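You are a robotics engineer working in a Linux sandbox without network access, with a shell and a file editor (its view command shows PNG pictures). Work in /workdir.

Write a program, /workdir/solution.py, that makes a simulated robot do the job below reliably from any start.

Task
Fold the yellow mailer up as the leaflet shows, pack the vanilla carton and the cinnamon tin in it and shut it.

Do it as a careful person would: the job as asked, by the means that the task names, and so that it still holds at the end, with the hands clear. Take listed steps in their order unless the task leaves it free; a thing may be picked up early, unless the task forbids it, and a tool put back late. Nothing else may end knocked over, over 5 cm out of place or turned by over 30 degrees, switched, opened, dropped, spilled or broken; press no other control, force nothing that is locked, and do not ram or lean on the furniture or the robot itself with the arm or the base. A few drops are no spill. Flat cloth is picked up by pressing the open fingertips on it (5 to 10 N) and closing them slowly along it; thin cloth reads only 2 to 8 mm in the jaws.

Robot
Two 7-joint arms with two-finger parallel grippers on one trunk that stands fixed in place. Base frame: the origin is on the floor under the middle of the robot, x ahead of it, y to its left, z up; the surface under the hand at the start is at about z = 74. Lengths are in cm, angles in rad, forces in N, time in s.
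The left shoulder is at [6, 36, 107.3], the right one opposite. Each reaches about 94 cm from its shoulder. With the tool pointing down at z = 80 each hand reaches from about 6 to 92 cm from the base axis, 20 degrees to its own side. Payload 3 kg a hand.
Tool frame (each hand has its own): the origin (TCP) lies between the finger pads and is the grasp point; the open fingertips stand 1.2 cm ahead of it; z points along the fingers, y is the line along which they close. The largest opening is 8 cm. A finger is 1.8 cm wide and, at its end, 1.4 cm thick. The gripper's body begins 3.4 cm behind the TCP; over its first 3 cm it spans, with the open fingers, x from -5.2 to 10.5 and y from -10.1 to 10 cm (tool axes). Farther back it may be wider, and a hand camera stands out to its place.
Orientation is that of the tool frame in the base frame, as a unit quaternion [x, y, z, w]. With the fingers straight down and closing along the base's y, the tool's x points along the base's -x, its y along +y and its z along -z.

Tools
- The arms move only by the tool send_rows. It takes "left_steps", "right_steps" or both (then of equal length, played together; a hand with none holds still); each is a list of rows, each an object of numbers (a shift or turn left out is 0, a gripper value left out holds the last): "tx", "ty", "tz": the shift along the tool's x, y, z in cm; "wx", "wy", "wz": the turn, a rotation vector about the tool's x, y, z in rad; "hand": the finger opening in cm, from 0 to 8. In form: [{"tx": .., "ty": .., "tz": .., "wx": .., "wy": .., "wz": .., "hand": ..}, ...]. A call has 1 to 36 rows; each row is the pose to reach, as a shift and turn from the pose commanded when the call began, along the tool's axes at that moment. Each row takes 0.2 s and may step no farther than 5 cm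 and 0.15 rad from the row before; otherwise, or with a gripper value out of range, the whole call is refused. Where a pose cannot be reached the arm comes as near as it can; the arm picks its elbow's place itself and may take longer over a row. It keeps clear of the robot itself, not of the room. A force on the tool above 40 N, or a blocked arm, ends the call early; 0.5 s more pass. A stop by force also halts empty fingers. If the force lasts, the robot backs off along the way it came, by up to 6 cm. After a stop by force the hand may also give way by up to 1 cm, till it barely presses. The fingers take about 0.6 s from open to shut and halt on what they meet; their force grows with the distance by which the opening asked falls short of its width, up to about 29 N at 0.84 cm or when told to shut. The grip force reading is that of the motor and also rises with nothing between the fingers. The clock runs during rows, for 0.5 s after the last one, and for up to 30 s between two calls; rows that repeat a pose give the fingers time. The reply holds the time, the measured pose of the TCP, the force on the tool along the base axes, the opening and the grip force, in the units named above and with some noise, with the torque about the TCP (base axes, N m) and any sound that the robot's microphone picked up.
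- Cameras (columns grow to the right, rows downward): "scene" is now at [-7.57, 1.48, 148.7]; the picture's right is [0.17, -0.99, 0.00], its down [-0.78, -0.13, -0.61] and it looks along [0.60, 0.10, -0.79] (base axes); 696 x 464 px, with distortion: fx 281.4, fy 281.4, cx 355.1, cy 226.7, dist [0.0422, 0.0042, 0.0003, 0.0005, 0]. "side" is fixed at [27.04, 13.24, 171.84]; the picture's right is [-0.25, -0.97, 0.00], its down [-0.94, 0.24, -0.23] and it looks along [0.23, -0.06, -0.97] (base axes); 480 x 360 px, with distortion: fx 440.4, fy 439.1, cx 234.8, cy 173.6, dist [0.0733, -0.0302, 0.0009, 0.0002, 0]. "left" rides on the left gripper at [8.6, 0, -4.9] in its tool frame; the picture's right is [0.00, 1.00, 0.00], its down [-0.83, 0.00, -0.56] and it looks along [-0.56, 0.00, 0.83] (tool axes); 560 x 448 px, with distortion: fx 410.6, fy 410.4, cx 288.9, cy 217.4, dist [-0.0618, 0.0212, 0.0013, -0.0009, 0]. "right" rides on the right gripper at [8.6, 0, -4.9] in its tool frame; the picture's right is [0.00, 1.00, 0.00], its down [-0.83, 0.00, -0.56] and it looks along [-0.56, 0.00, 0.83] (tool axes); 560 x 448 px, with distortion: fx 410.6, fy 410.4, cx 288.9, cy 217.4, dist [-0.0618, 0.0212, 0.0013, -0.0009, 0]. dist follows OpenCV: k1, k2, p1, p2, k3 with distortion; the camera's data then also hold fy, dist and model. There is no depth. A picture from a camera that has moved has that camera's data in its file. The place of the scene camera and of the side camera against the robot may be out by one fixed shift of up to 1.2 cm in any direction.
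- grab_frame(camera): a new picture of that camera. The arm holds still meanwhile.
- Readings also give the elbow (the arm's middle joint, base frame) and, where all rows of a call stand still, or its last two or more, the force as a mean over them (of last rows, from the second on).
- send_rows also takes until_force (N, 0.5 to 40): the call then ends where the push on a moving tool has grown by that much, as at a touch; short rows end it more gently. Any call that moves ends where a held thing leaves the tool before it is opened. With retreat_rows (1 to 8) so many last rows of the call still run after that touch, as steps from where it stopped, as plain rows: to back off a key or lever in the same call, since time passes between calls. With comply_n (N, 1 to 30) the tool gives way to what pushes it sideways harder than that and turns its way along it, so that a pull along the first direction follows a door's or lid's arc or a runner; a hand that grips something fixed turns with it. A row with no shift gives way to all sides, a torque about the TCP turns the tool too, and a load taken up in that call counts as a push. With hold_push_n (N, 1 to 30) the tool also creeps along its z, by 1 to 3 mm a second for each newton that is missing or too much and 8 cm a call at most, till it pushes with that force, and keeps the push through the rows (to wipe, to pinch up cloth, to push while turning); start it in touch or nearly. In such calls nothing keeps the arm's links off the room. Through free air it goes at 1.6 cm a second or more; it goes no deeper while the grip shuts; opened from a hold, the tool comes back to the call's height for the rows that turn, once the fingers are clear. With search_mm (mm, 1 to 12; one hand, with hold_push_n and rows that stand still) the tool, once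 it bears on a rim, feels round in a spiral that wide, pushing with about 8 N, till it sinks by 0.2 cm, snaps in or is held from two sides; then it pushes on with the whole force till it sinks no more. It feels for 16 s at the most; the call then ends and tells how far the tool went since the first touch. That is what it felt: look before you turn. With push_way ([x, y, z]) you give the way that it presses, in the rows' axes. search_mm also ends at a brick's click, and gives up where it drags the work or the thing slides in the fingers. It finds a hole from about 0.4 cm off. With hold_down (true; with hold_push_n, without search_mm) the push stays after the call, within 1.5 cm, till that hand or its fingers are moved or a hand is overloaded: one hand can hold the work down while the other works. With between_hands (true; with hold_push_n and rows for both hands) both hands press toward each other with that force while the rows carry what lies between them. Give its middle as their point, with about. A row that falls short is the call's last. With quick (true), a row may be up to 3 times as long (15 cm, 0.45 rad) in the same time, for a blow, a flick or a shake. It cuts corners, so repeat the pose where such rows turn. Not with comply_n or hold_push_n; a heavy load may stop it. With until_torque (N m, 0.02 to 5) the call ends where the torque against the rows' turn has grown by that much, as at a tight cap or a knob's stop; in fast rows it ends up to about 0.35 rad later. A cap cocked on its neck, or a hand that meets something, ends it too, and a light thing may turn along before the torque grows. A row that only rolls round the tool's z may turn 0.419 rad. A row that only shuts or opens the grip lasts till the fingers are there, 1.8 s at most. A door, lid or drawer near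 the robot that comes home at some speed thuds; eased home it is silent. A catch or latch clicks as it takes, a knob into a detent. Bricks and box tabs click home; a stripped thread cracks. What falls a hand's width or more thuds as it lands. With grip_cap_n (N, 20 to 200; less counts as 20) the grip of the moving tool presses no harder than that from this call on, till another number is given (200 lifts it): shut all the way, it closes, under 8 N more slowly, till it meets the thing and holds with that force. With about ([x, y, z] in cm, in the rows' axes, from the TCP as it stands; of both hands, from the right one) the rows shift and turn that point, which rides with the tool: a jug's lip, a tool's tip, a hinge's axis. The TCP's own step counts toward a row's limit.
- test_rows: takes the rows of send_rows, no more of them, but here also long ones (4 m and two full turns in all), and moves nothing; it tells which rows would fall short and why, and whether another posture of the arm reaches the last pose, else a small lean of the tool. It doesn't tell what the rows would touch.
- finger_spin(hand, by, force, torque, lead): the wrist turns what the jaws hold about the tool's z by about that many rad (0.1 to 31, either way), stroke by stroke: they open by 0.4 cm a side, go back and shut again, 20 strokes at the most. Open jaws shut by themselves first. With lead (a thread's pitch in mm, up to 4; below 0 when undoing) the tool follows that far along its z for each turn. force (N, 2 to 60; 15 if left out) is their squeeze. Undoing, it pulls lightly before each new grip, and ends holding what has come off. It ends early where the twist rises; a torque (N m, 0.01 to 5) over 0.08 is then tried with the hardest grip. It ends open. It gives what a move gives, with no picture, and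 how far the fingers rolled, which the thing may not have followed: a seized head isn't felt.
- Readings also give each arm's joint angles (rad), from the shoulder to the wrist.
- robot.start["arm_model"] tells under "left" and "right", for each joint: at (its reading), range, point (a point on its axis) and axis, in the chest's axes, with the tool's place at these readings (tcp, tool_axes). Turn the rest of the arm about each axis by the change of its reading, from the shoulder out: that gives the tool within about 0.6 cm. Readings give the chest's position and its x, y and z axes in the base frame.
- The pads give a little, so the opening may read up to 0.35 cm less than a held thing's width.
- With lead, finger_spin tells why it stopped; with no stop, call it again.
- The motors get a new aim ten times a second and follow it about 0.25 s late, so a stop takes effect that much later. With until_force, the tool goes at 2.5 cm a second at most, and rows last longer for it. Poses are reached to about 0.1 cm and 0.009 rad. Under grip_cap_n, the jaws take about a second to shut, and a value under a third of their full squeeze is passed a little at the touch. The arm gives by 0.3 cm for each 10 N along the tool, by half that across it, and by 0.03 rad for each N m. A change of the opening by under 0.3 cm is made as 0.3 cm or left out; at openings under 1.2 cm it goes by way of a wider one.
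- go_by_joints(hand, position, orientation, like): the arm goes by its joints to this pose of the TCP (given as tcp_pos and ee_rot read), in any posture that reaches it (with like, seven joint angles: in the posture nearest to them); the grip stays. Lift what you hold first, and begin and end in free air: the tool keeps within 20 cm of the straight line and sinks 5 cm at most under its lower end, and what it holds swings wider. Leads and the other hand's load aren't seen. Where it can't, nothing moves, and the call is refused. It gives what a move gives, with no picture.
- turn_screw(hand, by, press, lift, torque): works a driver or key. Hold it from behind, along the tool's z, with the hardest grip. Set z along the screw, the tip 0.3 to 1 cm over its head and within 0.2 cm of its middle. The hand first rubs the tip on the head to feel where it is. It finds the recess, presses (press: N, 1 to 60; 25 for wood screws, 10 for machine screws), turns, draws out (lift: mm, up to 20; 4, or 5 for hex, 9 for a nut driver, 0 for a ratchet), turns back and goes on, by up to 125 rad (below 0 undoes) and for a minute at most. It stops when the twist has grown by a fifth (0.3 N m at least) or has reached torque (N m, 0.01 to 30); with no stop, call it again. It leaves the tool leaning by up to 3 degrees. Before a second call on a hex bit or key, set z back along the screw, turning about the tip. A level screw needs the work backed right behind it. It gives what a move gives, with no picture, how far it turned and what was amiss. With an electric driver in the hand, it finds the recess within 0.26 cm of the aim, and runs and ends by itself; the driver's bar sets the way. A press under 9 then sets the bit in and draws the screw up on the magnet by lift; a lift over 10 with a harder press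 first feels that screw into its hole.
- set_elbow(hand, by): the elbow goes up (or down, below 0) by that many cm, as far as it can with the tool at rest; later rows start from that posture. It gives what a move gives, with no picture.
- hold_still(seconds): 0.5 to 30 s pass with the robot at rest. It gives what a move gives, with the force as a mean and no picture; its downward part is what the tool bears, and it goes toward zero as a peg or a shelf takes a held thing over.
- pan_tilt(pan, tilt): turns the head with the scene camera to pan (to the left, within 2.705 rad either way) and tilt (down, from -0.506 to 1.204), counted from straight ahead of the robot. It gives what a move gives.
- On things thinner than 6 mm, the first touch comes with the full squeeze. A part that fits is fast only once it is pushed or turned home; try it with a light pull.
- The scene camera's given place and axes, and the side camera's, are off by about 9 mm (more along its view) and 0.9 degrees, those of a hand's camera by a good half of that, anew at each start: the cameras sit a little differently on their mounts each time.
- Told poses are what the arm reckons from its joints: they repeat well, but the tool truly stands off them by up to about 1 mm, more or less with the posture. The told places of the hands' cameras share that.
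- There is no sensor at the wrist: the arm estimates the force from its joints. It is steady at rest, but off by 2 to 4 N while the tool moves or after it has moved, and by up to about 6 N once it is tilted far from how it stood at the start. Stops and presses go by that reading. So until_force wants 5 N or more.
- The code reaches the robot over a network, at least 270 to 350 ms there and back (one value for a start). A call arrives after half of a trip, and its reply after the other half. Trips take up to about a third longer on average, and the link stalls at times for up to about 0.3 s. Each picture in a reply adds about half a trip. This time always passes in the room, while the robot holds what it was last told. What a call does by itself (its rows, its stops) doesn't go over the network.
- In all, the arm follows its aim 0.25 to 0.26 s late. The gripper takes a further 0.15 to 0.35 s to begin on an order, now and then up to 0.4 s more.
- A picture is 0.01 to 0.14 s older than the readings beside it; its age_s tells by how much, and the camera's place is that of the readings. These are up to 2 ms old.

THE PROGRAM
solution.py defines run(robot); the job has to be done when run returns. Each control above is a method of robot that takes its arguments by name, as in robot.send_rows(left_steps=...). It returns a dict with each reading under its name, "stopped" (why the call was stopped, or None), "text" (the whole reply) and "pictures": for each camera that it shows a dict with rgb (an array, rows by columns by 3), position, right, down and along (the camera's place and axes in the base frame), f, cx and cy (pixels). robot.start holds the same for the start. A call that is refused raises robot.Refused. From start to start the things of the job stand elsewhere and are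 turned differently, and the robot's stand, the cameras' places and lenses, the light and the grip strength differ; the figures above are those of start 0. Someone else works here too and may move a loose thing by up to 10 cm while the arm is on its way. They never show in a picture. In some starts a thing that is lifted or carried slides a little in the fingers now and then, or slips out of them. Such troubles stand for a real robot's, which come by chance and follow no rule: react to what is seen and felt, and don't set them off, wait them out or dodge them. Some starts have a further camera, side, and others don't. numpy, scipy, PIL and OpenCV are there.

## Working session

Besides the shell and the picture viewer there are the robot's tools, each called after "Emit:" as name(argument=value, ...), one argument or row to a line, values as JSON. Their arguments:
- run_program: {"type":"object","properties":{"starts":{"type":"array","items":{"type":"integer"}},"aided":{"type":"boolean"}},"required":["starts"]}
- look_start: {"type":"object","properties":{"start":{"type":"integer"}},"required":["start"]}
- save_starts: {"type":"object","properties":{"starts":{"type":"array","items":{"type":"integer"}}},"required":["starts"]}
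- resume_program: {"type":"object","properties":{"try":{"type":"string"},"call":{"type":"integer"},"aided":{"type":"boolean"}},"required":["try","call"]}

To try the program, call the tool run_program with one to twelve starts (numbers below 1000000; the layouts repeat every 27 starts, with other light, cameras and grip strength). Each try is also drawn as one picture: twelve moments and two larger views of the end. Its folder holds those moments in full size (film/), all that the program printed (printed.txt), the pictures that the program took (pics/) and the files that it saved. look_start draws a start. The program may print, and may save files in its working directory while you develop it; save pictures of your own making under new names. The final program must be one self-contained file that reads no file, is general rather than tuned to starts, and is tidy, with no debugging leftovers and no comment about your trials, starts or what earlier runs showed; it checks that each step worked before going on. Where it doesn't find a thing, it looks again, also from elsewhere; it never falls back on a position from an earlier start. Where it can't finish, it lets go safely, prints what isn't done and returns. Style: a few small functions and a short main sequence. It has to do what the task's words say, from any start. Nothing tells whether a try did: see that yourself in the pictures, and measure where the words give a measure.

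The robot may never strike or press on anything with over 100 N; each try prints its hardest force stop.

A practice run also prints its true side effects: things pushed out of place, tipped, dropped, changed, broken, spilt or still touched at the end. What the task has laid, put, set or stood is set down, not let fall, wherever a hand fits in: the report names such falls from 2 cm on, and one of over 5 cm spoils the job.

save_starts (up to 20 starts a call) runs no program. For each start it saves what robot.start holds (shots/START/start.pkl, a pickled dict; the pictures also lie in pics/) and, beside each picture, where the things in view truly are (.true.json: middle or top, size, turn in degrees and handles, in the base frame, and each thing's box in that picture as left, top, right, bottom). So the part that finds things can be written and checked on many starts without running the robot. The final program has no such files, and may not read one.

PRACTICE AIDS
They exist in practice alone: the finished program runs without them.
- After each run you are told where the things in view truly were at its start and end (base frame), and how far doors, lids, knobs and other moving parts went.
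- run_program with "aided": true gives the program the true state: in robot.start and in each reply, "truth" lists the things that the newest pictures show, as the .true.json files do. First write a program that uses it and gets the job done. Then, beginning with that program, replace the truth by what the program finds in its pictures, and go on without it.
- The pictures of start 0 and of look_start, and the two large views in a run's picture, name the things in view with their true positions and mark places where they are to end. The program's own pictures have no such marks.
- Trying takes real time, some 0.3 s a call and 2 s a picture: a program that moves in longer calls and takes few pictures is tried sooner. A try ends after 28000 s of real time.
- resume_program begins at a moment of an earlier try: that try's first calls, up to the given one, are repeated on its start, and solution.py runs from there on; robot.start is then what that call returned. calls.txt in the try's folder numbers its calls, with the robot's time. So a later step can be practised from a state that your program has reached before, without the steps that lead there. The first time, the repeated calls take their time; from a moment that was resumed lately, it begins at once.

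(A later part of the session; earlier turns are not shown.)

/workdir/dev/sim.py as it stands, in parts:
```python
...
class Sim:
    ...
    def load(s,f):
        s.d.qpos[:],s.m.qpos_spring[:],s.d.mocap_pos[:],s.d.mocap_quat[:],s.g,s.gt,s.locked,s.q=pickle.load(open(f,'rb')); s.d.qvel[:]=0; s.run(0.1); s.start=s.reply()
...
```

```bash
cd /workdir; cat dev/base.py; cat dev/dbg.py; cat dev/mk.sh
```

```text
import re

import cv2
import numpy as np
from scipy.spatial.transform import Rotation as Rot

LEFT, RIGHT = -1, 1
NAME = {LEFT: "left", RIGHT: "right"}
TIP = 1.2
REST_POSTURE = [-1.42, 0.7, 1.48, 2.15, -0.8, 1.08, 0.47]
EDGE_POSTURE = [-0.9, 1.05, 1.85, 2.4, -1.05, 1.28, 0.05]


def sin(degrees):
    return np.sin(np.radians(degrees))


def cos(degrees):
    return np.cos(np.radians(degrees))


def unit(v):
    return np.asarray(v, float) / np.linalg.norm(v)


def turn(axis, degrees):
    return Rot.from_rotvec(unit(axis) * np.radians(degrees)).as_matrix()


def sweep(a, b, step=5.0):
    """Evenly spaced values after a, up to and including b."""
    return np.linspace(a, b, int(np.ceil(abs(b - a) / step)) + 1)[1:]


class Frame:
    """A place and a set of axes in the base frame."""

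    def __init__(self, origin, axes):
        self.origin, self.axes = np.asarray(origin, float), axes

    @classmethod
    def flat(cls, x, y, z, yaw):
        return cls((x, y, z), turn((0, 0, 1), yaw))

    @property
    def yaw(self):
        return np.degrees(np.arctan2(self.axes[1, 0], self.axes[0, 0]))

    def out(self, points):
        return np.asarray(points, float) @ self.axes.T + self.origin

    def into(self, points):
        return (np.asarray(points, float) - self.origin) @ self.axes

    def shifted(self, shift):
        return Frame(self.out(shift), self.axes)

    def turned(self, point, axis, degrees):
        spin = turn(axis, degrees)
        return Frame(self.out(point - spin @ point), self.axes @ spin)

    def pose(self, side, tip, along=(0, 0, -1), camera=(1, 0, 0), grip=None):
        """Tool pose from the fingertips' place, the fingers' way and the camera's side, mirrored for LEFT."""
        mirror = np.array([side, 1, 1])
        z = unit(mirror * along)
        x = unit(mirror * camera - z * (z @ (mirror * camera)))
        return self.out(mirror * tip - TIP * z), self.axes @ np.stack([x, np.cross(z, x), z], 1), grip


def rest_pose(side, camera=(0, -1, 0)):
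    return Frame.flat(0, 0, 0, -90).pose(side, (40, 60, 96), camera=camera)


class Arms:
    """Moves the hands through lists of poses and keeps track of what they were last told."""

    def __init__(self, robot):
        self.robot, self.reply = robot, robot.start
        self.aim = {side: self.pose(side) for side in NAME}

    def read(self, side, what):
        return np.array(self.reply[f"{NAME[side]}_{what}"], float)

    def pose(self, side):
        return self.read(side, "tcp_pos"), Rot.from_quat(self.read(side, "ee_rot")).as_matrix()

    def _dense(self, side, poses, step):
        (p0, r0), rows = self.aim[side], []
        for p, r, grip in poses:
            spin = Rot.from_matrix(r0.T @ r).as_rotvec()
            n = int(max(1, np.ceil(max(np.linalg.norm(p - p0) / step, np.linalg.norm(spin) / 0.14) - 1e-6)))
            rows += [(p0 + (p - p0) * i / n, r0 @ Rot.from_rotvec(spin * i / n).as_matrix(), grip)
                     for i in range(1, n + 1)]
            p0, r0 = p, r
        return rows

    def _row(self, side, p, r, grip):
        p0, r0 = self.aim[side]
        values = [*(r0.T @ (p - p0)), *Rot.from_matrix(r0.T @ r).as_rotvec()]
        row = dict(zip(("tx", "ty", "tz", "wx", "wy", "wz"), map(float, values)))
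        return row if grip is None else dict(row, hand=float(grip))

    def move(self, ways, step=3.0, **options):
        """Plays the poses of one or both hands; returns why it was stopped, or None."""
        ways = {side: self._dense(side, poses, step) for side, poses in ways.items()}
        count, first = max(map(len, ways.values())), 0
        ways = {side: rows + rows[-1:] * (count - len(rows)) for side, rows in ways.items()}
        while first < count:
            part = {side: rows[first:first + 36] for side, rows in ways.items()}
            steps = {NAME[side] + "_steps": [self._row(side, *row) for row in rows] for side, rows in part.items()}
            self.reply = self.robot.send_rows(**steps, **options)
            trouble = self.reply["stopped"] or ("out of reach" if "out of reach" in self.reply["text"] else None)
            for side, rows in part.items():
                self.aim[side] = self.pose(side) if trouble else rows[-1][:2]
            if trouble: print('  !', self.reply['t'], repr(trouble)[:60], [l[:200] for l in self.reply['text'].split('\n') if 'stopped' in l or 'reach' in l])  # DEV
            [print('  ~', self.reply['t'], l[:150]) for l in self.reply['text'].split('\n') if re.search('click|sound|thud|crack|heard', l)]  # DEV
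            if trouble and "left the tool" in self.reply["text"]:
                done = first + int(re.search(r"in row (\d+)", self.reply["text"])[1])
                return self.move({side: rows[max(first, done - 2):] for side, rows in ways.items()}, 4.9, **options)
            if trouble:
                return trouble
            first += 36
        return None

    def shift(self, side, by, step=3.0, **options):
        p, r = self.aim[side]
        return self.move({side: [(p + by, r, None)]}, step, **options)

    def grip(self, side, opening, **options):
        self.move({side: [(*self.aim[side], opening)] * 3}, **options)
        return float(self.read(side, "gripper_width"))

    def bear_down(self, side, force):
        """Presses straight down with this force, and keeps doing so until that hand is moved again."""
        way = self.aim[side][1].T @ (0, 0, -1)
        self.move({side: [(*self.aim[side], None)] * 8}, hold_push_n=force, push_way=way.tolist(), hold_down=True)
        self.aim[side] = self.pose(side)

    def swing(self, side, pose, posture):
        """Goes through free air to a pose, with the arm as near to this posture as it can be."""
        self.reply = self.robot.go_by_joints(hand=NAME[side], position=pose[0].tolist(), like=posture,
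                                             orientation=Rot.from_matrix(pose[1]).as_quat().tolist())
        self.aim[side] = pose[:2]

    def rest(self, *sides):
        self.move({side: [rest_pose(side)] for side in sides}, step=4.5)
        for side in sides:
            self.swing(side, rest_pose(side), REST_POSTURE)
import pickle
ARMS=None; QUIET=(); LAST={}
def DBG(tag,cam='side'):
    if tag in QUIET: return
    r=ARMS.robot.grab_frame(camera=cam); T=r['truth']; T=T if isinstance(T,list) else T['things']; q=ARMS.reply
    m=[t for t in T if t['name']=='yellow mailer']; a={''.join(w[0] for w in t['name'].split()[2:]):round(t['now']) for t in T if 'now' in t and 'mailer' in t['name']}
    ch=' '.join(f'{k}={v}' for k,v in sorted(a.items()) if abs(v-LAST.get(k,0))>1); LAST.update({k:v for k,v in a.items() if abs(v-LAST.get(k,0))>1})
    f=lambda h:'%s %s'%(np.round(q[h+'_contact_force']).astype(int).tolist(),q[h+'_gripper_width'])
    print(tag,*([m[0]['centre'],m[0]['yaw'],m[0]['tilt']] if m else []),ch,'L',f('left'),'R',f('right'))
def SHOT(name,cam):
    r=ARMS.robot.grab_frame(camera=cam); p=r['pictures'][cam]; p['truth']=r.get('truth'); pickle.dump(p,open(name+'.pkl','wb'))
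def TRUTH(name,cam='scene'):
    T=ARMS.robot.grab_frame(camera=cam)['truth']; T=T if isinstance(T,list) else T['things']
    return [t for t in T if t['name']==name][0]
def PARK(side,name,to):
    t=TRUTH(name,'side'); print(t['centre'],t['yaw']); yaw=(t['yaw']+90)%180-90
    g=lambda x,y,z,yaw,grip=None:Frame.flat(x,y,74,yaw).pose(RIGHT,(0,0,z),camera=(1,0,0),grip=grip)
    x,y=t['centre'][:2]; ARMS.move({side:[g(x,y,12,yaw,7),g(x,y,0.4,yaw)]}); print(ARMS.grip(side,0,grip_cap_n=20))
    ARMS.move({side:[g(x,y,6,yaw),g(*to,6,0),g(*to,0.4,0)]}); ARMS.grip(side,7,grip_cap_n=200); ARMS.move({side:[g(*to,15,0)]})
def ANG(tag,*keys):
    a={}
    for cam in ('side','scene'):
        T=ARMS.robot.grab_frame(camera=cam)['truth']; T=T if isinstance(T,list) else T['things']
        a.update({''.join(w[0] for w in t['name'].split()[2:]):t['now'] for t in T if 'now' in t and 'mailer' in t['name']})
        if all(k in a for k in keys): break
    print(tag,*[f'{k}={a.get(k)}' for k in keys],np.round(ARMS.read(LEFT,'contact_force')),np.round(ARMS.read(RIGHT,'contact_force')))
cd /workdir; cat dev/base.py dev/fold.py dev/dbg.py - > solution.py
```

```bash
cd /workdir; cat dev/fold.py
```

```text
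HALF_DEPTH, HALF_WIDTH, HEIGHT, MID = 5.4, 8.83, 5.9, 0.14
EAR_X, WING_X, LID_LENGTH = 8.49, 7.69, 10.46
FINGER, GRIP_HEIGHT = 1.4, 0.75
HOLD_X, HOLD_R, HOLD_LEAN = 6.0, 3.3, 20.0


def wall_pose(box, side, angle=90.0, floor=0.0, r=HOLD_R, grip=None, x=HOLD_X, lean=0):
    """Pinch of the front wall, standing at `angle` to the table while the floor is raised about its back crease."""
    out = np.array([0, -cos(angle), sin(angle)])
    crease = np.array([x, HALF_DEPTH - 2 * HALF_DEPTH * cos(floor), MID + 2 * HALF_DEPTH * sin(floor)])
    return box.pose(side, crease + r * out, -cos(lean) * out - (sin(lean), 0, 0), (1, 0, 0), grip)


def pin_pose(box, y, z):
    return box.pose(RIGHT, (10.2, y, z), camera=(0, 1, 0), grip=8)


def pin(arms, box, y):
    """The right hand's open fingertips hold the blank down."""
    arms.move({RIGHT: [pin_pose(box, y, 9), pin_pose(box, y, 0.7)]})
    arms.move({RIGHT: [pin_pose(box, y, -0.1)]}, step=0.12)


def take_front_wall(arms, box):
    """The lower finger lifts the front wall, which overhangs the table, until the jaws can shut on it."""
    pitch = 60
    along, across = np.array([0, cos(pitch), -sin(pitch)]), np.array([0, sin(pitch), cos(pitch)])

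    def lifting(angle, depth, gap, opening):
        rim = np.array([HOLD_X, -HALF_DEPTH - HEIGHT * cos(angle), MID + HEIGHT * sin(angle)])
        return box.pose(LEFT, rim + depth * along + (opening / 2 - gap) * across, along, (1, 0, 0), opening)
    arms.swing(LEFT, wall_pose(box.shifted((0, 0, 20)), LEFT), EDGE_POSTURE)
    arms.move({RIGHT: [rest_pose(RIGHT, (1, 0, 0)), pin_pose(box, -2, 16)], LEFT: [lifting(0, -10, 0.7, 8)]})
    pin(arms, box, -2); DBG('pinned')
    arms.move({LEFT: [lifting(0, 0, 0.7, 8), lifting(0, 2.8, 0.5, 8)]}, step=1.5); DBG('under')
    arms.move({LEFT: [lifting(a, 2.3, np.interp(a, (0, 40), (-0.1, 0.1)), np.interp(a, (0, pitch), (8, 2))) for a in sweep(0, pitch, 4)]}); DBG('near')
    arms.move({LEFT: [lifting(pitch, HEIGHT - HOLD_R, 0.1, 2), wall_pose(box, LEFT, pitch, grip=0)]})
    arms.grip(LEFT, 0); DBG('shut')
    arms.move({RIGHT: [pin_pose(box, -2, 9)]})
    pin(arms, box, 25)
    arms.move({LEFT: [wall_pose(box, LEFT, a) for a in sweep(pitch, 90)]}); DBG('up')


def roll_back_wall(arms, box, place, most=152):
    def way(floors):
        return [wall_pose(box, LEFT, np.interp(f, (0, 60, 110, 150), (90, 100, 112, 128)), f) for f in floors]
    arms.move({LEFT: way(sweep(0, 100))}); DBG('100')
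    arms.move({LEFT: way(sweep(100, most))}); DBG('most')
    arms.move({LEFT: way(sweep(most, 90))}); DBG('90')
    arms.move({RIGHT: [pin_pose(box, 25, 6), box.pose(RIGHT, (33, 22, 20), camera=(1, 1, 0)), rest_pose(RIGHT, (1, -1, 0))]})
    arms.rest(RIGHT)
    arms.move({LEFT: [wall_pose(box.shifted((0, 0, 2)), LEFT, 100, 90), wall_pose(place.shifted((0, 0, 3)), LEFT, 45, 55)]}); DBG('air')
    arms.move({LEFT: [wall_pose(place, LEFT, np.interp(f, (0, 45), (80, 45)), f) for f in sweep(50, 0)] +
                     [wall_pose(place, LEFT, a) for a in sweep(80, 90)]}); DBG('down')


def fold_ear(arms, box, side, back):
    """Sweeps an ear round its crease with a finger from the side, until it lies almost flat on its wall."""
    pitch, way = 19, -1 if back else 1
    opening = 0 if back else 6

    def finger(u, v, z=4.0):
        middle = v + 1.4 if back else v - opening / 2
        return box.pose(side, (EAR_X + u, way * (middle - HALF_DEPTH), z), (-cos(pitch), 0, -sin(pitch)), (0, 0, 1), opening)
    behind, end = (-5.6, -0.6) if back else (-3.0, 1.1)
    arms.move({side: [finger(9, behind, 9), finger(7, behind), finger(3.2, behind)]}); DBG('ear0')
    arms.move({side: [finger(3.0, -2), finger(1.5, 1.3 if back else 2)]}, step=1); DBG('ear1')
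    arms.move({side: [finger(-3.0, 1.3 if back else 2), finger(-3.2, end)]}, step=1); DBG('ear2')
    arms.move({side: [finger(-3.0, 1.5), finger(2, 1.5), finger(7, 1.5)]}, step=1); DBG('ear3')


def side_pose(box, side, y=-8.0, z=14.0, grip=6):
    return box.pose(side, (24, y, z), (-cos(25), 0, -sin(25)), (0, 0, 1), grip)


def hand_over(arms, box, side, hold):
    """The hand of this side takes the front wall, and the other lets go."""
    over = dict(hold, r=9)
    arms.move({side: [wall_pose(box.shifted((10 * side, -3, 8)), side, grip=3, **over),
                      wall_pose(box, side, **over), wall_pose(box, side, **hold)]}, step=2)
    arms.grip(side, 0); DBG('both')
    arms.grip(-side, 3)
    p, r = arms.aim[-side]
    arms.move({-side: [(p + (0, 0, 6), r, None), (p + box.axes @ (-10 * side, -3, 14), r, None)]})
    arms.rest(-side); DBG('handed')


def tip_outer_wall(arms, box, side, hold, most=55):
    """Rolls the box onto this side's outer wall and back, which leaves that wall raised."""
    crease = np.array([side * HALF_WIDTH, 0, MID])
    way = lambda angles: [wall_pose(box.turned(crease, (0, side, 0), a), -side, **hold) for a in angles]
    arms.move({-side: way(sweep(0, most))}); DBG('tipped')
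    arms.move({-side: way(sweep(most, 0))}); DBG('back')


def raise_outer_wall(arms, box, side):
    """Closed fingers go under the tipped side wall and push it up, which leaves it standing at a slant."""
    def finger(r, angle, pitch=35):
        tip = (HALF_WIDTH + r * cos(angle), -1, 0.5 + r * sin(angle))
        return box.pose(side, tip, (-cos(pitch), 0, -sin(pitch)), (0, 0, 1), 0)
    way = [finger(np.interp(a, (5, 40, 65, 85), (11, 9.5, 8, 5)), a, np.interp(a, (65, 85), (35, 20))) for a in sweep(0, 85)]
    arms.move({side: [side_pose(box, side, -1, grip=0), finger(16, 12), finger(14.5, 4)]}, step=2)
    arms.move({side: way}); DBG('raised')
    arms.move({side: [finger(9, 35, 20), finger(16, 25), side_pose(box, side, -1, 16, 0)]}); DBG('slant')


def roll_inner_wall(arms, box, side):
    """One finger keeps the outer wall upright while the other rolls the inner wall over and down to its slots."""
    def clamp(x, z, tilt, opening, y=-0.6):
        middle = (x - opening / 2 * cos(tilt), y, z + opening / 2 * sin(tilt))
        return box.pose(side, middle, (-sin(tilt), 0, -cos(tilt)), (0, -1, 0), opening)
    arms.move({side: [clamp(28, 14, 50, 0), clamp(24, 6, 50, 0), clamp(19, 5.5, 50, 0)]}); DBG('behind')
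    arms.move({side: [clamp(14.5, 5.0, 52, 6), clamp(9.2, 5.0, 52, 6)]}, step=1); DBG('45')
    arms.move({side: [clamp(9.1, 4.8, t, np.interp(t, (20, 52), (4.5, 6))) for t in sweep(52, 20)]}); DBG('90')
    arms.move({side: [clamp(9.1, 2.6, 0, 4.3)]}, step=1); DBG('135')
    arms.move({side: [clamp(9.35, 2.9, -10, 4.3)] + [clamp(9.35, 2.7, -10, w) for w in sweep(4.3, 1.35, 0.3)] +
                     [clamp(9.35, 2.7, -10, 1.35)] * 3}); DBG('170')
    arms.move({side: [clamp(9.2, 2.6, -6, 0.95), clamp(9.1, 2.5, -3, 0.95)] + [clamp(9, 2.4, 0, 0.95)] * 5}); DBG('180')
    arms.move({side: [clamp(9, 1.2, 0, 0.95)] * 2}, step=0.15); DBG('pressed')
    arms.grip(side, 3)
    arms.move({side: [clamp(10, 9, 0, 3), clamp(20, 16, 0, 3)]})
    arms.rest(side); DBG('out')


def fold_ears(arms, box, side, front=True, back=True, angle=90):
    arms.move({side: [side_pose(box, side)]})
    if front:
        fold_ear(arms, box.shifted((0, -4 * cos(angle), 0)), side, False)
    if back:
        fold_ear(arms, box, side, True)
    arms.move({side: [side_pose(box, side, 0)]})
    arms.rest(side)


def trap_back_wall(arms, box, side, hold, angle=93.3, slack=0.3):
    """This side's hand pushes the back wall upright, and the holder's body comes down on the far back ear."""
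    finger = lambda x, y, z=4.7: box.pose(side, (x, y + 5.4, z), (-cos(19), 0, -sin(19)), (0, 0, 1), 8)
    arms.move({side: [side_pose(box, side, 8, grip=8), finger(18, 10, 9), finger(12, 10), finger(7.3, 10)]}); DBG('behind')
    arms.move({side: [finger(7.3, HALF_DEPTH + MID + slack)]}, step=0.7); DBG('pushed')
    arms.move({-side: [wall_pose(box.shifted((0, 0, np.interp(a, (90, angle), (0, -0.4)))), -side, **dict(hold, angle=a))
                       for a in sweep(hold["angle"], angle, 1)]}); DBG('trapped')
    arms.move({side: [finger(7.3, 8), finger(14, 8), finger(20, 8, 10), side_pose(box, side, 0, 16)]}); DBG('left')


def crease_wing(arms, box, side):
    """A finger sweeps the lid's wing round, and the jaws press it flat on the lid."""
    def finger(u, v, opening=7.0):
        return box.pose(side, (WING_X + u, HALF_DEPTH - v + opening / 2, 11.5), (-cos(10), 0, -sin(10)), (0, 0, 1), opening)
    arms.move({side: [side_pose(box, side, 8, 16), finger(8, -3.2), finger(3.6, -3.2)]}); DBG('wing0')
    arms.move({side: [finger(3.4, -2), finger(1.5, 2), finger(-3.0, 2.2), finger(-3.2, 2.0, 2.3)]}, step=1); DBG('wing2')
    arms.move({side: [finger(-3.2, w - 0.2, w) for w in sweep(2.3, 0.6, 0.3)] + [finger(-3.2, 0.1, 0)] * 4}); DBG('wing3')
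    arms.move({side: [finger(-3.2, 2.2, 3.2)] * 3 + [finger(2, 2.2, 3.2), finger(8, 2.2, 3.2)]}, step=1); DBG('wing4')
    arms.rest(side)


def take_hold(arms, box, side, hold):
    near, over = box.shifted((0, -2.8, 0)), dict(hold, r=7)
    arms.move({side: [wall_pose(box.shifted((14 * side, -8, 10)), side, grip=8, **over), wall_pose(box.shifted((0, -7, 1)), side, **over),
                      wall_pose(near, side, **over), wall_pose(near, side, **hold)]}, step=2)
    arms.move({side: [wall_pose(box, side, grip=3, **hold)]}, step=1)
    arms.grip(side, 0)


def let_go(arms, box, side):
    arms.grip(side, 2); DBG('open')
    p, r = arms.aim[side]
    arms.move({side: [(p + box.axes @ (0, -2.8, 0), r, 8)] * 3 + [(p + box.axes @ (0, -2.8, 0) - 4 * r[:, 2], r, 8)] * 2}, step=0.7); DBG('up')
    p, r = arms.aim[side]
    arms.move({side: [(p + box.axes @ way, r, None) for way in ((0, -4, 1), (14 * side, -5, 10))]})
    arms.rest(side)


def lid_point(lid, tuck=0.0, along=0.0, out=MID):
    """A point beyond the tuck's crease, with the lid leaning forward and the tuck folded by these angles."""
    way = lambda angle: np.array([0, -sin(angle), cos(angle)])
    return np.array([0, HALF_DEPTH, MID + HEIGHT]) + LID_LENGTH * way(lid) + along * way(lid + tuck) + out * way(lid + tuck - 90)


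def astride(box, side, front, tilt, opening, x=0.0):
    """Jaws across the lid, given by the inner edge of the front fingertip."""
    middle = np.array(front) + (x, opening / 2 * cos(tilt), opening / 2 * sin(tilt))
    return box.pose(side, middle, (0, sin(tilt), -cos(tilt)), (1, 0, 0), opening)


def on_tuck(box, side, lid, tuck, r, tilt, opening, x=0.0):
    """The front fingertip lies against the outside of the tuck flap, r from its crease."""
    middle = lid_point(lid, tuck, r, MID + FINGER / 2 * abs(cos(lid + tuck - tilt)))
    return astride(box, side, middle + FINGER / 2 * np.array([0, cos(tilt), sin(tilt)]), tilt, opening, x)


def crease_tuck(arms, box, side):
    """A finger sweeps the tuck flap forward while the lid leans on the other hand."""
    finger = lambda lid, tuck, r: on_tuck(box, side, lid, tuck, r, -25, 6, 3)
    over = astride(box, side, (0, 8, 28), -10, 4, 16)
    arms.move({side: [over, finger(-8, 0, 9), finger(-8, 0, 2.6)]}); DBG('tuck0')
    arms.move({side: [finger(a, 0, 2.6) for a in sweep(-8, 10, 3)] + [finger(10, t, 2.6 + t / 120) for t in sweep(0, 45, 7)]}); DBG('tuck1')
    arms.move({side: [finger(10, t, 2.6 + t / 120) for t in sweep(45, 95, 7)]}); DBG('tuck2')
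    arms.move({side: [finger(t / 9, t, 3.3) for t in sweep(95, 20, 12)] + [finger(0, 0, 9), over]}); DBG('tuck3')
    arms.rest(side)


def press_pose(box, side, lift):
    """Both fingertips on top of a side wall, clear of the lid's way."""
    return box.pose(side, (8.1, -1, 7.12 + lift), (-cos(10), 0, -sin(10)), (0, 0, 1), 6)


def press(arms, box, side):
    arms.move({side: [side_pose(box, side, 0), press_pose(box.shifted((3 * side, 0, 0)), side, 1.5), press_pose(box, side, 0.4)]})
    arms.move({side: [press_pose(box, side, -0.7)]}, step=0.1); DBG('press')


def insert_tuck(arms, box, side, folded=114.0):
    """One finger holds the tuck folded while the other brings the lid down, until the tuck is behind the front wall."""
    def finger(tuck, r=3.7):
        return on_tuck(box, side, np.interp(tuck, (40, folded), (0, 15)), tuck, r, -20, 4.2)

    def clamp(lid):
        front, back = lid_point(lid, folded, 3.5), lid_point(lid, 0, -np.interp(lid, (15, 55), (3.7, 5.0)))
        _, y, z = back - front
        return astride(box, side, front, np.degrees(np.arctan2(z, y)), np.hypot(y, z))
    arms.move({side: [astride(box, side, (0, 6, 28), -10, 4.5, 16), finger(10, 9), finger(20)]}); DBG('shut0')
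    arms.move({side: [finger(t) for t in sweep(20, folded, 6)]}); DBG('shut1')
    arms.move({side: [clamp(a) for a in sweep(15, 40, 3)]}); DBG('shut2')
    arms.move({side: [clamp(a) for a in sweep(40, 56, 3)]}); DBG('shut3')
    arms.move({side: [clamp(a) for a in sweep(56, 67, 2)]}); DBG('shut4')
    arms.move({side: [lid_push(box, side, 67, w) for w in sweep(5.2, 7.5, 0.3)]}); DBG('shut5')


def lid_push(box, side, lid, opening=7.5):
    back = lid_point(lid, 0, -5.0)
    return astride(box, side, back - opening * np.array([0, cos(16), sin(16)]), 16, opening)


def shut_lid(arms, box, side):
    press(arms, box, -side)
    insert_tuck(arms, box, side)
    arms.move({-side: [press_pose(box, -side, 1), side_pose(box, -side, 0)]}, step=1.5); DBG('off')
    arms.move({side: [lid_push(box, side, a) for a in sweep(67, 91, 2)]}); DBG('shut6')
    arms.shift(side, (0, 0, 8)); DBG('shut7')


def item_pose(place, lift=0.0, grip=None, tilt=0.0):
    """Grip across an item that lies at `place` with its length along that frame's y."""
    return place.turned(np.array([0, 0, GRIP_HEIGHT]), (0, 1, 0), tilt).pose(RIGHT, (0, -0.5, GRIP_HEIGHT + lift), camera=(0, -1, 0), grip=grip)


def pack(arms, box, side, place, width):
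    spot = box.shifted((3.1 * side, 0.2, 0.28))
    arms.move({side: [item_pose(place, 12, 7.5), item_pose(place)]})
    print(arms.grip(side, 0, grip_cap_n=20))
    arms.move({side: [item_pose(place, 8), item_pose(box.shifted((24 * side, -2, 0)), 8), item_pose(spot, 8)]})
    arms.move({side: [item_pose(spot, 3, tilt=-6 * side), item_pose(spot, 0.45, tilt=-6 * side)]}, step=0.7); DBG('in')
    arms.move({side: [item_pose(spot, 0.45, w, -6 * side) for w in sweep(width, width + 1, 0.4)]}, grip_cap_n=200)
    arms.move({side: [item_pose(spot, 3, tilt=-6 * side), item_pose(spot, 8), item_pose(box.shifted((20 * side, -6, 0)), 14)]}); DBG('packed')
    arms.rest(side)
```

```bash
cd /workdir; cat dev/loc.py; cat dev/viz.py; cat dev/room.py; cat dev/t5.py; cat dev/f.sh; cat dev/dry.py; wc dev/sim.py; cat dev/kin.py
```

```text
import sys; sys.path.insert(0,'/workdir/dev')
from sim import *
for f in ('base','fold'): exec(open(f'/workdir/dev/{f}.py').read())
S=None; arms=None; SNAP=True
def DBG(tag):
    T=S.truth(); m=T[0]; r=S.reply()
    print(tag,m['centre'],m['yaw'],m['tilt'],{''.join(w[0] for w in t['name'].split()[2:]):round(t['now']) for t in T if abs(t.get('now',0))>2},'L',r['left_contact_force'],r['left_gripper_width'],'R',r['right_contact_force'],r['right_gripper_width'],*S.locked); S.report()
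    if SNAP: S.snap(tag)
def begin(load=None,**kw):
    global S,arms
    S=Sim(**kw)
    if load: S.load(f'/workdir/dev/{load}.st')
    arms=Arms(S)
    for s in NAME: arms.aim[s]=S.aim(NAME[s])
    return S,arms
import pickle,cv2,numpy as np,glob,json
def project(pic,P):
    P=np.asarray(P,float)-pic['position']
    x=P@pic['right']/(P@pic['along']); y=P@pic['down']/(P@pic['along'])
    k1,k2,p1,p2,k3=pic['dist']; r2=x*x+y*y; f=1+k1*r2+k2*r2**2+k3*r2**3
    xd=x*f+2*p1*x*y+p2*(r2+2*x*x); yd=y*f+p1*(r2+2*y*y)+2*p2*x*y
    return np.stack([pic['f']*xd+pic['cx'],pic['fy']*yd+pic['cy']],-1)
def rect(pic,c,yaw,z,ext,res):
    u=np.arange(ext[0],ext[1],res); v=np.arange(ext[3],ext[2],-res); U,V=np.meshgrid(u,v)
    a=np.radians(yaw); P=np.stack([c[0]+U*np.cos(a)-V*np.sin(a),c[1]+U*np.sin(a)+V*np.cos(a),U*0+z],-1)
    m=project(pic,P).astype(np.float32)
    return cv2.remap(np.ascontiguousarray(pic['rgb'][:,:,::-1]),m[...,0],m[...,1],cv2.INTER_CUBIC)
def grid(im,ext,res):
    for u in range(int(np.ceil(ext[0])),int(ext[1])+1):
        x=int(round((u-ext[0])/res))
        for v in range(int(np.ceil(ext[2])),int(ext[3])+1):
            y=int(round((ext[3]-v)/res)); cv2.circle(im,(x,y),2 if u%5==0 and v%5==0 else 1,(255,0,0),-1)
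        if u%2==0: cv2.putText(im,str(u),(x-6,12),0,0.4,(255,255,255),1)
    for v in range(int(np.ceil(ext[2])),int(ext[3])+1,2):
        y=int(round((ext[3]-v)/res)); cv2.putText(im,str(v),(0,y+4),0,0.4,(255,255,255),1)
    return im
def load(d,n): return pickle.load(open(f'{d}/{n}.pkl','rb'))
def rect3(pic,o,eu,ev,ext,res):
    u=np.arange(ext[0],ext[1],res); v=np.arange(ext[3],ext[2],-res); U,V=np.meshgrid(u,v)
    P=np.array(o)+U[...,None]*np.array(eu)+V[...,None]*np.array(ev)
    m=project(pic,P).astype(np.float32)
    return cv2.remap(np.ascontiguousarray(pic['rgb'][:,:,::-1]),m[...,0],m[...,1],cv2.INTER_CUBIC)
def gam(im,g=0.6): return (255*(im/255.)**g).astype(np.uint8)
import sys; sys.path.insert(0,'/workdir/dev'); from viz import *
out=[]
for s in (0,1,2,4,5,6,8,10,12,20,22,24):
    st=pickle.load(open(f'/workdir/shots/{s}/start.pkl','rb')); p=st['pictures']['scene']
    ext=(-60,70,10,110); im=rect(p,(0,0),-90,74,ext,0.35)
    for v in range(20,110,10):
        y=int((ext[3]-v)/0.35); cv2.line(im,(0,y),(im.shape[1],y),(255,0,0),1) if v%20==0 else 0; cv2.putText(im,str(v),(0,y+4),0,0.35,(255,255,255),1)
    for u in range(-40,70,20):
        x=int((u-ext[0])/0.35); cv2.line(im,(x,0),(x,im.shape[0]),(255,0,0),1); cv2.putText(im,str(-u),(x,im.shape[0]-4),0,0.35,(255,255,255),1)
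    cv2.putText(im,str(s),(20,20),0,0.7,(0,255,0),2); out.append(im)
cv2.imwrite('/workdir/v/a.png',np.vstack([np.hstack(out[i:i+4]) for i in (0,4,8)]))
exec(open('/workdir/dev/loc.py').read())
import itertools
pl=Frame.flat(52,-2,74,-90)
def trial(a1,L,S2,psi,mu,padmu,dy=0,rest=53,mass=0.0,tau0=-34,show=False):
    global S,arms
    items=[('tin',(6,4,1.7),(52,-2),0,mass)] if mass else []
    S,arms=begin(x=52+dy,y=-2,mu=mu,items=items); S.check=False; S.views=((90,5,(300,300),9,(0,0,10)),)
    if mass: S.d.qpos[S.m.jnt_qposadr[S.m.body('tin').jntadr[0]]+2]+=0.003
    for n in ('p','n'): S.m.geom('right:pad'+n).friction[0]=padmu
    S.set(fw=90,bw=90,lfe=90,lbe=90,rfe=90,rbe=90,low=90,row=90,lwt=90,rwt=90,liw=90,riw=90,llw=97,rlw=97,tf=rest)
    box,side=pl,RIGHT; out=[]
    def log():
        T=S.truth(); g={t['name'][14:]:t.get('now') for t in T}; out.append('%.1f/%d a%d t%d'%(T[0]['centre'][0]-52-dy,T[0]['tilt'],g['lid'],g['tuck flap']))
        if show: S.snap()
    def clamp(lid,tuck,Sd):
        front, back = lid_point(lid, tuck, L), lid_point(lid, 0, -Sd)
        _, y, z = back - front
        return astride(box, side, front, np.degrees(np.arctan2(z, y)), np.hypot(y, z))
    first=lambda t,r=L: clamp(np.interp(t,(50,psi),(0,a1)),t,L)
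    arms.swing(side,astride(box,side,lid_point(0,20,8),-34,5),REST_POSTURE)
    end=clamp(a1,psi,L); w=end[2]; tau1=a1-(180-psi)/2+0
    f=lambda t:astride(box,side,lid_point(np.interp(t,(50,psi),(0,a1)),t,L),np.interp(t,(50,psi),(tau0,tau1)),w)
    arms.move({side:[f(25)]}); arms.move({side:[f(t) for t in sweep(25,80,5)]}); log()
    arms.move({side:[f(t) for t in sweep(80,psi,4)]}); log()
    for a,b in ((a1,50),(50,60),(60,66)):
        arms.move({side:[clamp(x,psi,np.interp(x,(a1,55),(L,S2))) for x in sweep(a,b,3)]}); log()
    print(dict(a1=a1,L=L,S2=S2,psi=psi,mu=mu,pad=padmu,m=mass,dy=dy).values().__repr__()[13:-2],' | '.join(out))
if __name__=='__main__':
  for a1,S2,padmu,mass in itertools.product((20,35),(3.8,6.5),(0.55,1.0),(0,0.07)): trial(a1,3.8,S2,114,0.55,padmu,mass=mass)
sed -e "s/'[fb]w': [0-9]*,//g" -e "s/'[lr][fb]e': [0-9]*,//g" -e "s/'[lr][oi]w': [0-9]*,\?//g" -e "s/'[lr]wt': [0-9]*,//g" -e "s/'//g" -e "s/left right//"| tr -s ' ' | paste - - | cut -c1-260
import sys,io,contextlib; sys.path.insert(0,'/workdir/dev')
import sim,re
src=open('/workdir/solution.py').read(); g={}; exec(src,g)
for k in ('DBG','ANG','SHOT'): g[k]=lambda *a,**k:None
S=sim.Sim(); S.physics=False; S.check=False
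with contextlib.redirect_stdout(io.StringIO()): g['run'](S)
print('dry ok')
  181   877 14107 dev/sim.py
import numpy as np, pickle
from scipy.spatial.transform import Rotation as Rot
MODEL=pickle.load(open('/workdir/shots/0/start.pkl','rb'))['arm_model']; CH=np.array([0,0,107.3])
def rod(a,t):
    K=np.array([[0,-a[2],a[1]],[a[2],0,-a[0]],[-a[1],a[0],0]]); return np.eye(3)+np.sin(t)*K+(1-np.cos(t))*K@K
def fk(h,q):
    m=MODEL[h]; R=np.eye(3); t=CH.copy(); pts=[]; ax=[]
    for i in range(7):
        a=np.array(m['axis'][i]); a=a/np.linalg.norm(a); p=np.array(m['point'][i])
        pts.append(R@p+t); ax.append(R@a)
        Q=rod(a,q[i]-m['at'][i]); t=t+R@(p-Q@p); R=R@Q
    return R@np.array(m['tcp'])+t, R@np.array(m['tool_axes']).T, np.array(pts), np.array(ax)
HOME=np.array([0.1,0.1,0.1,2.1,0,0.9,0.3])
def ik(h,p,R,q=None,pull=0.0,it=200):
    q=np.array(HOME if q is None else q,float); lo,hi=np.array(MODEL[h]['range']).T
    for k in range(it):
        t,Q,pts,ax=fk(h,q); e=np.r_[(p-t)/30,Rot.from_matrix(R@Q.T).as_rotvec()]
        J=np.vstack([np.cross(ax,t-pts).T/30,ax.T]); Ji=J.T@np.linalg.inv(J@J.T+1e-3*np.eye(6))
        dq=Ji@e
        if pull and k<it-30:
            mid=(lo+hi)/2; g=-((q-mid)/(hi-lo)*2)**3; dq+=(np.eye(7)-Ji@J)@g*pull
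        elif np.linalg.norm(e)<1e-4: break
        q=np.clip(q+dq*min(1,0.3/np.abs(dq).max()),lo,hi)
    return q,np.linalg.norm(e),np.min(np.minimum(q-lo,hi-q))
```

```bash
cd /workdir; python3 - <<'E'
import pickle,json,glob,numpy as np
for s in range(27):
    st=pickle.load(open(f'shots/{s}/start.pkl','rb'))
    T={}
    for f in glob.glob(f'shots/{s}/pics/*.true.json'):
        j=json.load(open(f)); j=j if isinstance(j,list) else j['things']
        for t in j: T[t['name']]=t
    g=lambda n:(lambda t:'(%.0f,%.0f,%4.0f)'%(*t.get('centre',t.get('top'))[:2],t.get('yaw',0)))(T[n]) if n in T else '-'
    if s==0: print(list(T), st.keys())
    print(s,list(st['pictures'])[-1:],len(st['pictures']),*[n[:6]+g(n) for n in T if not ('mailer' in n and n!='yellow mailer')])
E
```

```text
['yellow mailer', 'vanilla carton', 'yellow mailer inside', 'cinnamon tin', 'grater housing', 'shredding drum', 'yellow mailer right inner wall', 'yellow mailer right front ear', 'yellow mailer right wall top', 'yellow mailer right outer wall', 'yellow mailer right back ear', 'yellow mailer left lid wing', 'yellow mailer front wall', 'yellow dish', 'yellow mailer tuck flap', 'yellow mailer lid'] dict_keys(['stopped', 'text', 't', 'left_tcp_pos', 'left_ee_rot', 'left_contact_force', 'left_ft_torque', 'left_gripper_width', 'left_gripper_force', 'left_joint angles', 'left_elbow', 'right_tcp_pos', 'right_ee_rot', 'right_contact_force', 'right_ft_torque', 'right_gripper_width', 'right_gripper_force', 'right_joint angles', 'right_elbow', 'chest position', 'chest axes', 'head pan, tilt', 'pictures', 'arm_model'])
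0 ['side'] 4 yellow(49,7, -48) vanill(52,36,  83) cinnam(52,-21,   1) grater(58,-34, -90) shredd(48,-34, -90) yellow(37,-34, -90)
1 ['side'] 4 yellow(51,-7, -63) vanill(53,16, -77) cinnam(65,-36, -43) heat d(66,34, -90) shredd(52,-60, -90)
2 ['side'] 4 yellow(53,-8, 108) vanill(62,23, -94) cinnam(53,-36, 124) shredd(52,-54, -90) grater(62,-54, -90)
3 ['side'] 4 yellow(57,-1,-170) vanill(61,23,-158) cinnam(56,-36, -91) heat d(70,38, -90) hinge (61,42, -90) shredd(58,-54, -90) drip t(62,51, -90)
4 ['side'] 4 yellow(47,-13,-140) vanill(41,10,-146) cinnam(45,-48,  31) shredd(52,-60, -90)
5 ['side'] 4 yellow(59,6, -97) vanill(61,35,  34) cinnam(63,-29, -57) shredd(62,-40, -90)
6 ['side'] 4 yellow(56,-11,  97) vanill(51,18,-111) cinnam(40,-31, 118) shredd(52,-44, -90) grater(62,-44, -90) yellow(42,-44, -90) grater(44,-56, -90)
7 ['side'] 4 yellow(57,0,-120) vanill(76,17, -74) cinnam(75,-32,-144) shredd(58,-44, -90) yellow(47,-44, -90)
8 ['side'] 4 yellow(54,-17, -69) vanill(64,15,  -6) cinnam(46,-47, -76) yellow(47,-59, -90) shredd(58,-60, -90)
9 ['side'] 4 yellow(61,11,-173) vanill(52,29,-103) cinnam(61,-25,   1) heat d(70,48, -90) hinge (61,52, -90)
10 ['side'] 4 yellow(62,0,-136) vanill(56,32,-135) cinnam(54,-25,-134) shredd(62,-40, -90) yellow(52,-39, -90) grater(72,-39, -90)
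11 ['side'] 4 yellow(59,-2, 111) vanill(59,26, 122) cinnam(67,-28,  32) grater(62,-49, -90) shredd(52,-50, -90)
12 ['side'] 4 yellow(58,-2, -82) vanill(59,27,-146) cinnam(59,-30,-165) shredd(62,-50, -90) grater(72,-49, -90) yellow(52,-49, -90)
13 ['side'] 4 yellow(60,8, 134) vanill(77,20,-155) cinnam(68,-32, -90)
14 ['side'] 4 yellow(45,-1, -59) vanill(63,26,-138) cinnam(66,-22, 110) heat d(66,44, -90) hinge (56,46, -90)
15 ['side'] 4 yellow(58,-5, -16) vanill(45,22,-180) cinnam(63,-25,-137) grater(62,-54, -90) shredd(52,-54, -90)
16 ['side'] 4 yellow(50,-2,  23) vanill(64,26,  53) cinnam(60,-24, -45) hinge (56,46, -90)
17 ['side'] 4 yellow(52,3,-115) vanill(68,26,   8) cinnam(69,-25,-102) shredd(58,-44, -90) grater(68,-44, -90) yellow(47,-44, -90)
18 ['side'] 4 yellow(58,-2, -22) vanill(55,36,  16) cinnam(43,-21, 167) shredd(52,-44, -90) heat d(66,48, -90) grater(62,-44, -90) hinge (56,52, -90) yellow(42,-44, -90)
19 ['side'] 4 yellow(62,-15,  50) vanill(54,28, -57) cinnam(57,-40,  59) shredd(58,-50, -90) yellow(47,-49, -90)
20 ['side'] 4 yellow(44,-9, -81) vanill(54,17,  95) cinnam(58,-25,  17) heat d(66,38, -90) hinge (56,42, -90) shredd(52,-54, -90) grater(62,-54, -90) overfl(72,48, -90)
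21 ['side'] 4 yellow(55,-3, -46) vanill(51,22, -65) cinnam(58,-31, -93) grater(62,-49, -90) shredd(52,-50, -90)
22 ['side'] 4 yellow(52,-6, -86) vanill(58,21,  19) cinnam(73,-24, -99)
23 ['side'] 4 yellow(53,-14,  46) vanill(47,27,  13) cinnam(40,-37,-138) shredd(52,-50, -90) grater(62,-49, -90)
24 ['side'] 4 yellow(49,-14, -99) vanill(72,10,-114) cinnam(55,-39, -50) shredd(52,-60, -90) yellow(42,-59, -90)
25 ['side'] 4 yellow(57,5,-160) vanill(52,23,  15) cinnam(46,-19,-169) heat d(70,44, -90)
26 ['side'] 4 yellow(59,-6,  16) vanill(74,18,  62) cinnam(46,-25, -71) shredd(58,-50, -90) grater(68,-49, -90) yellow(47,-49, -90) hinge (61,46, -90)
```

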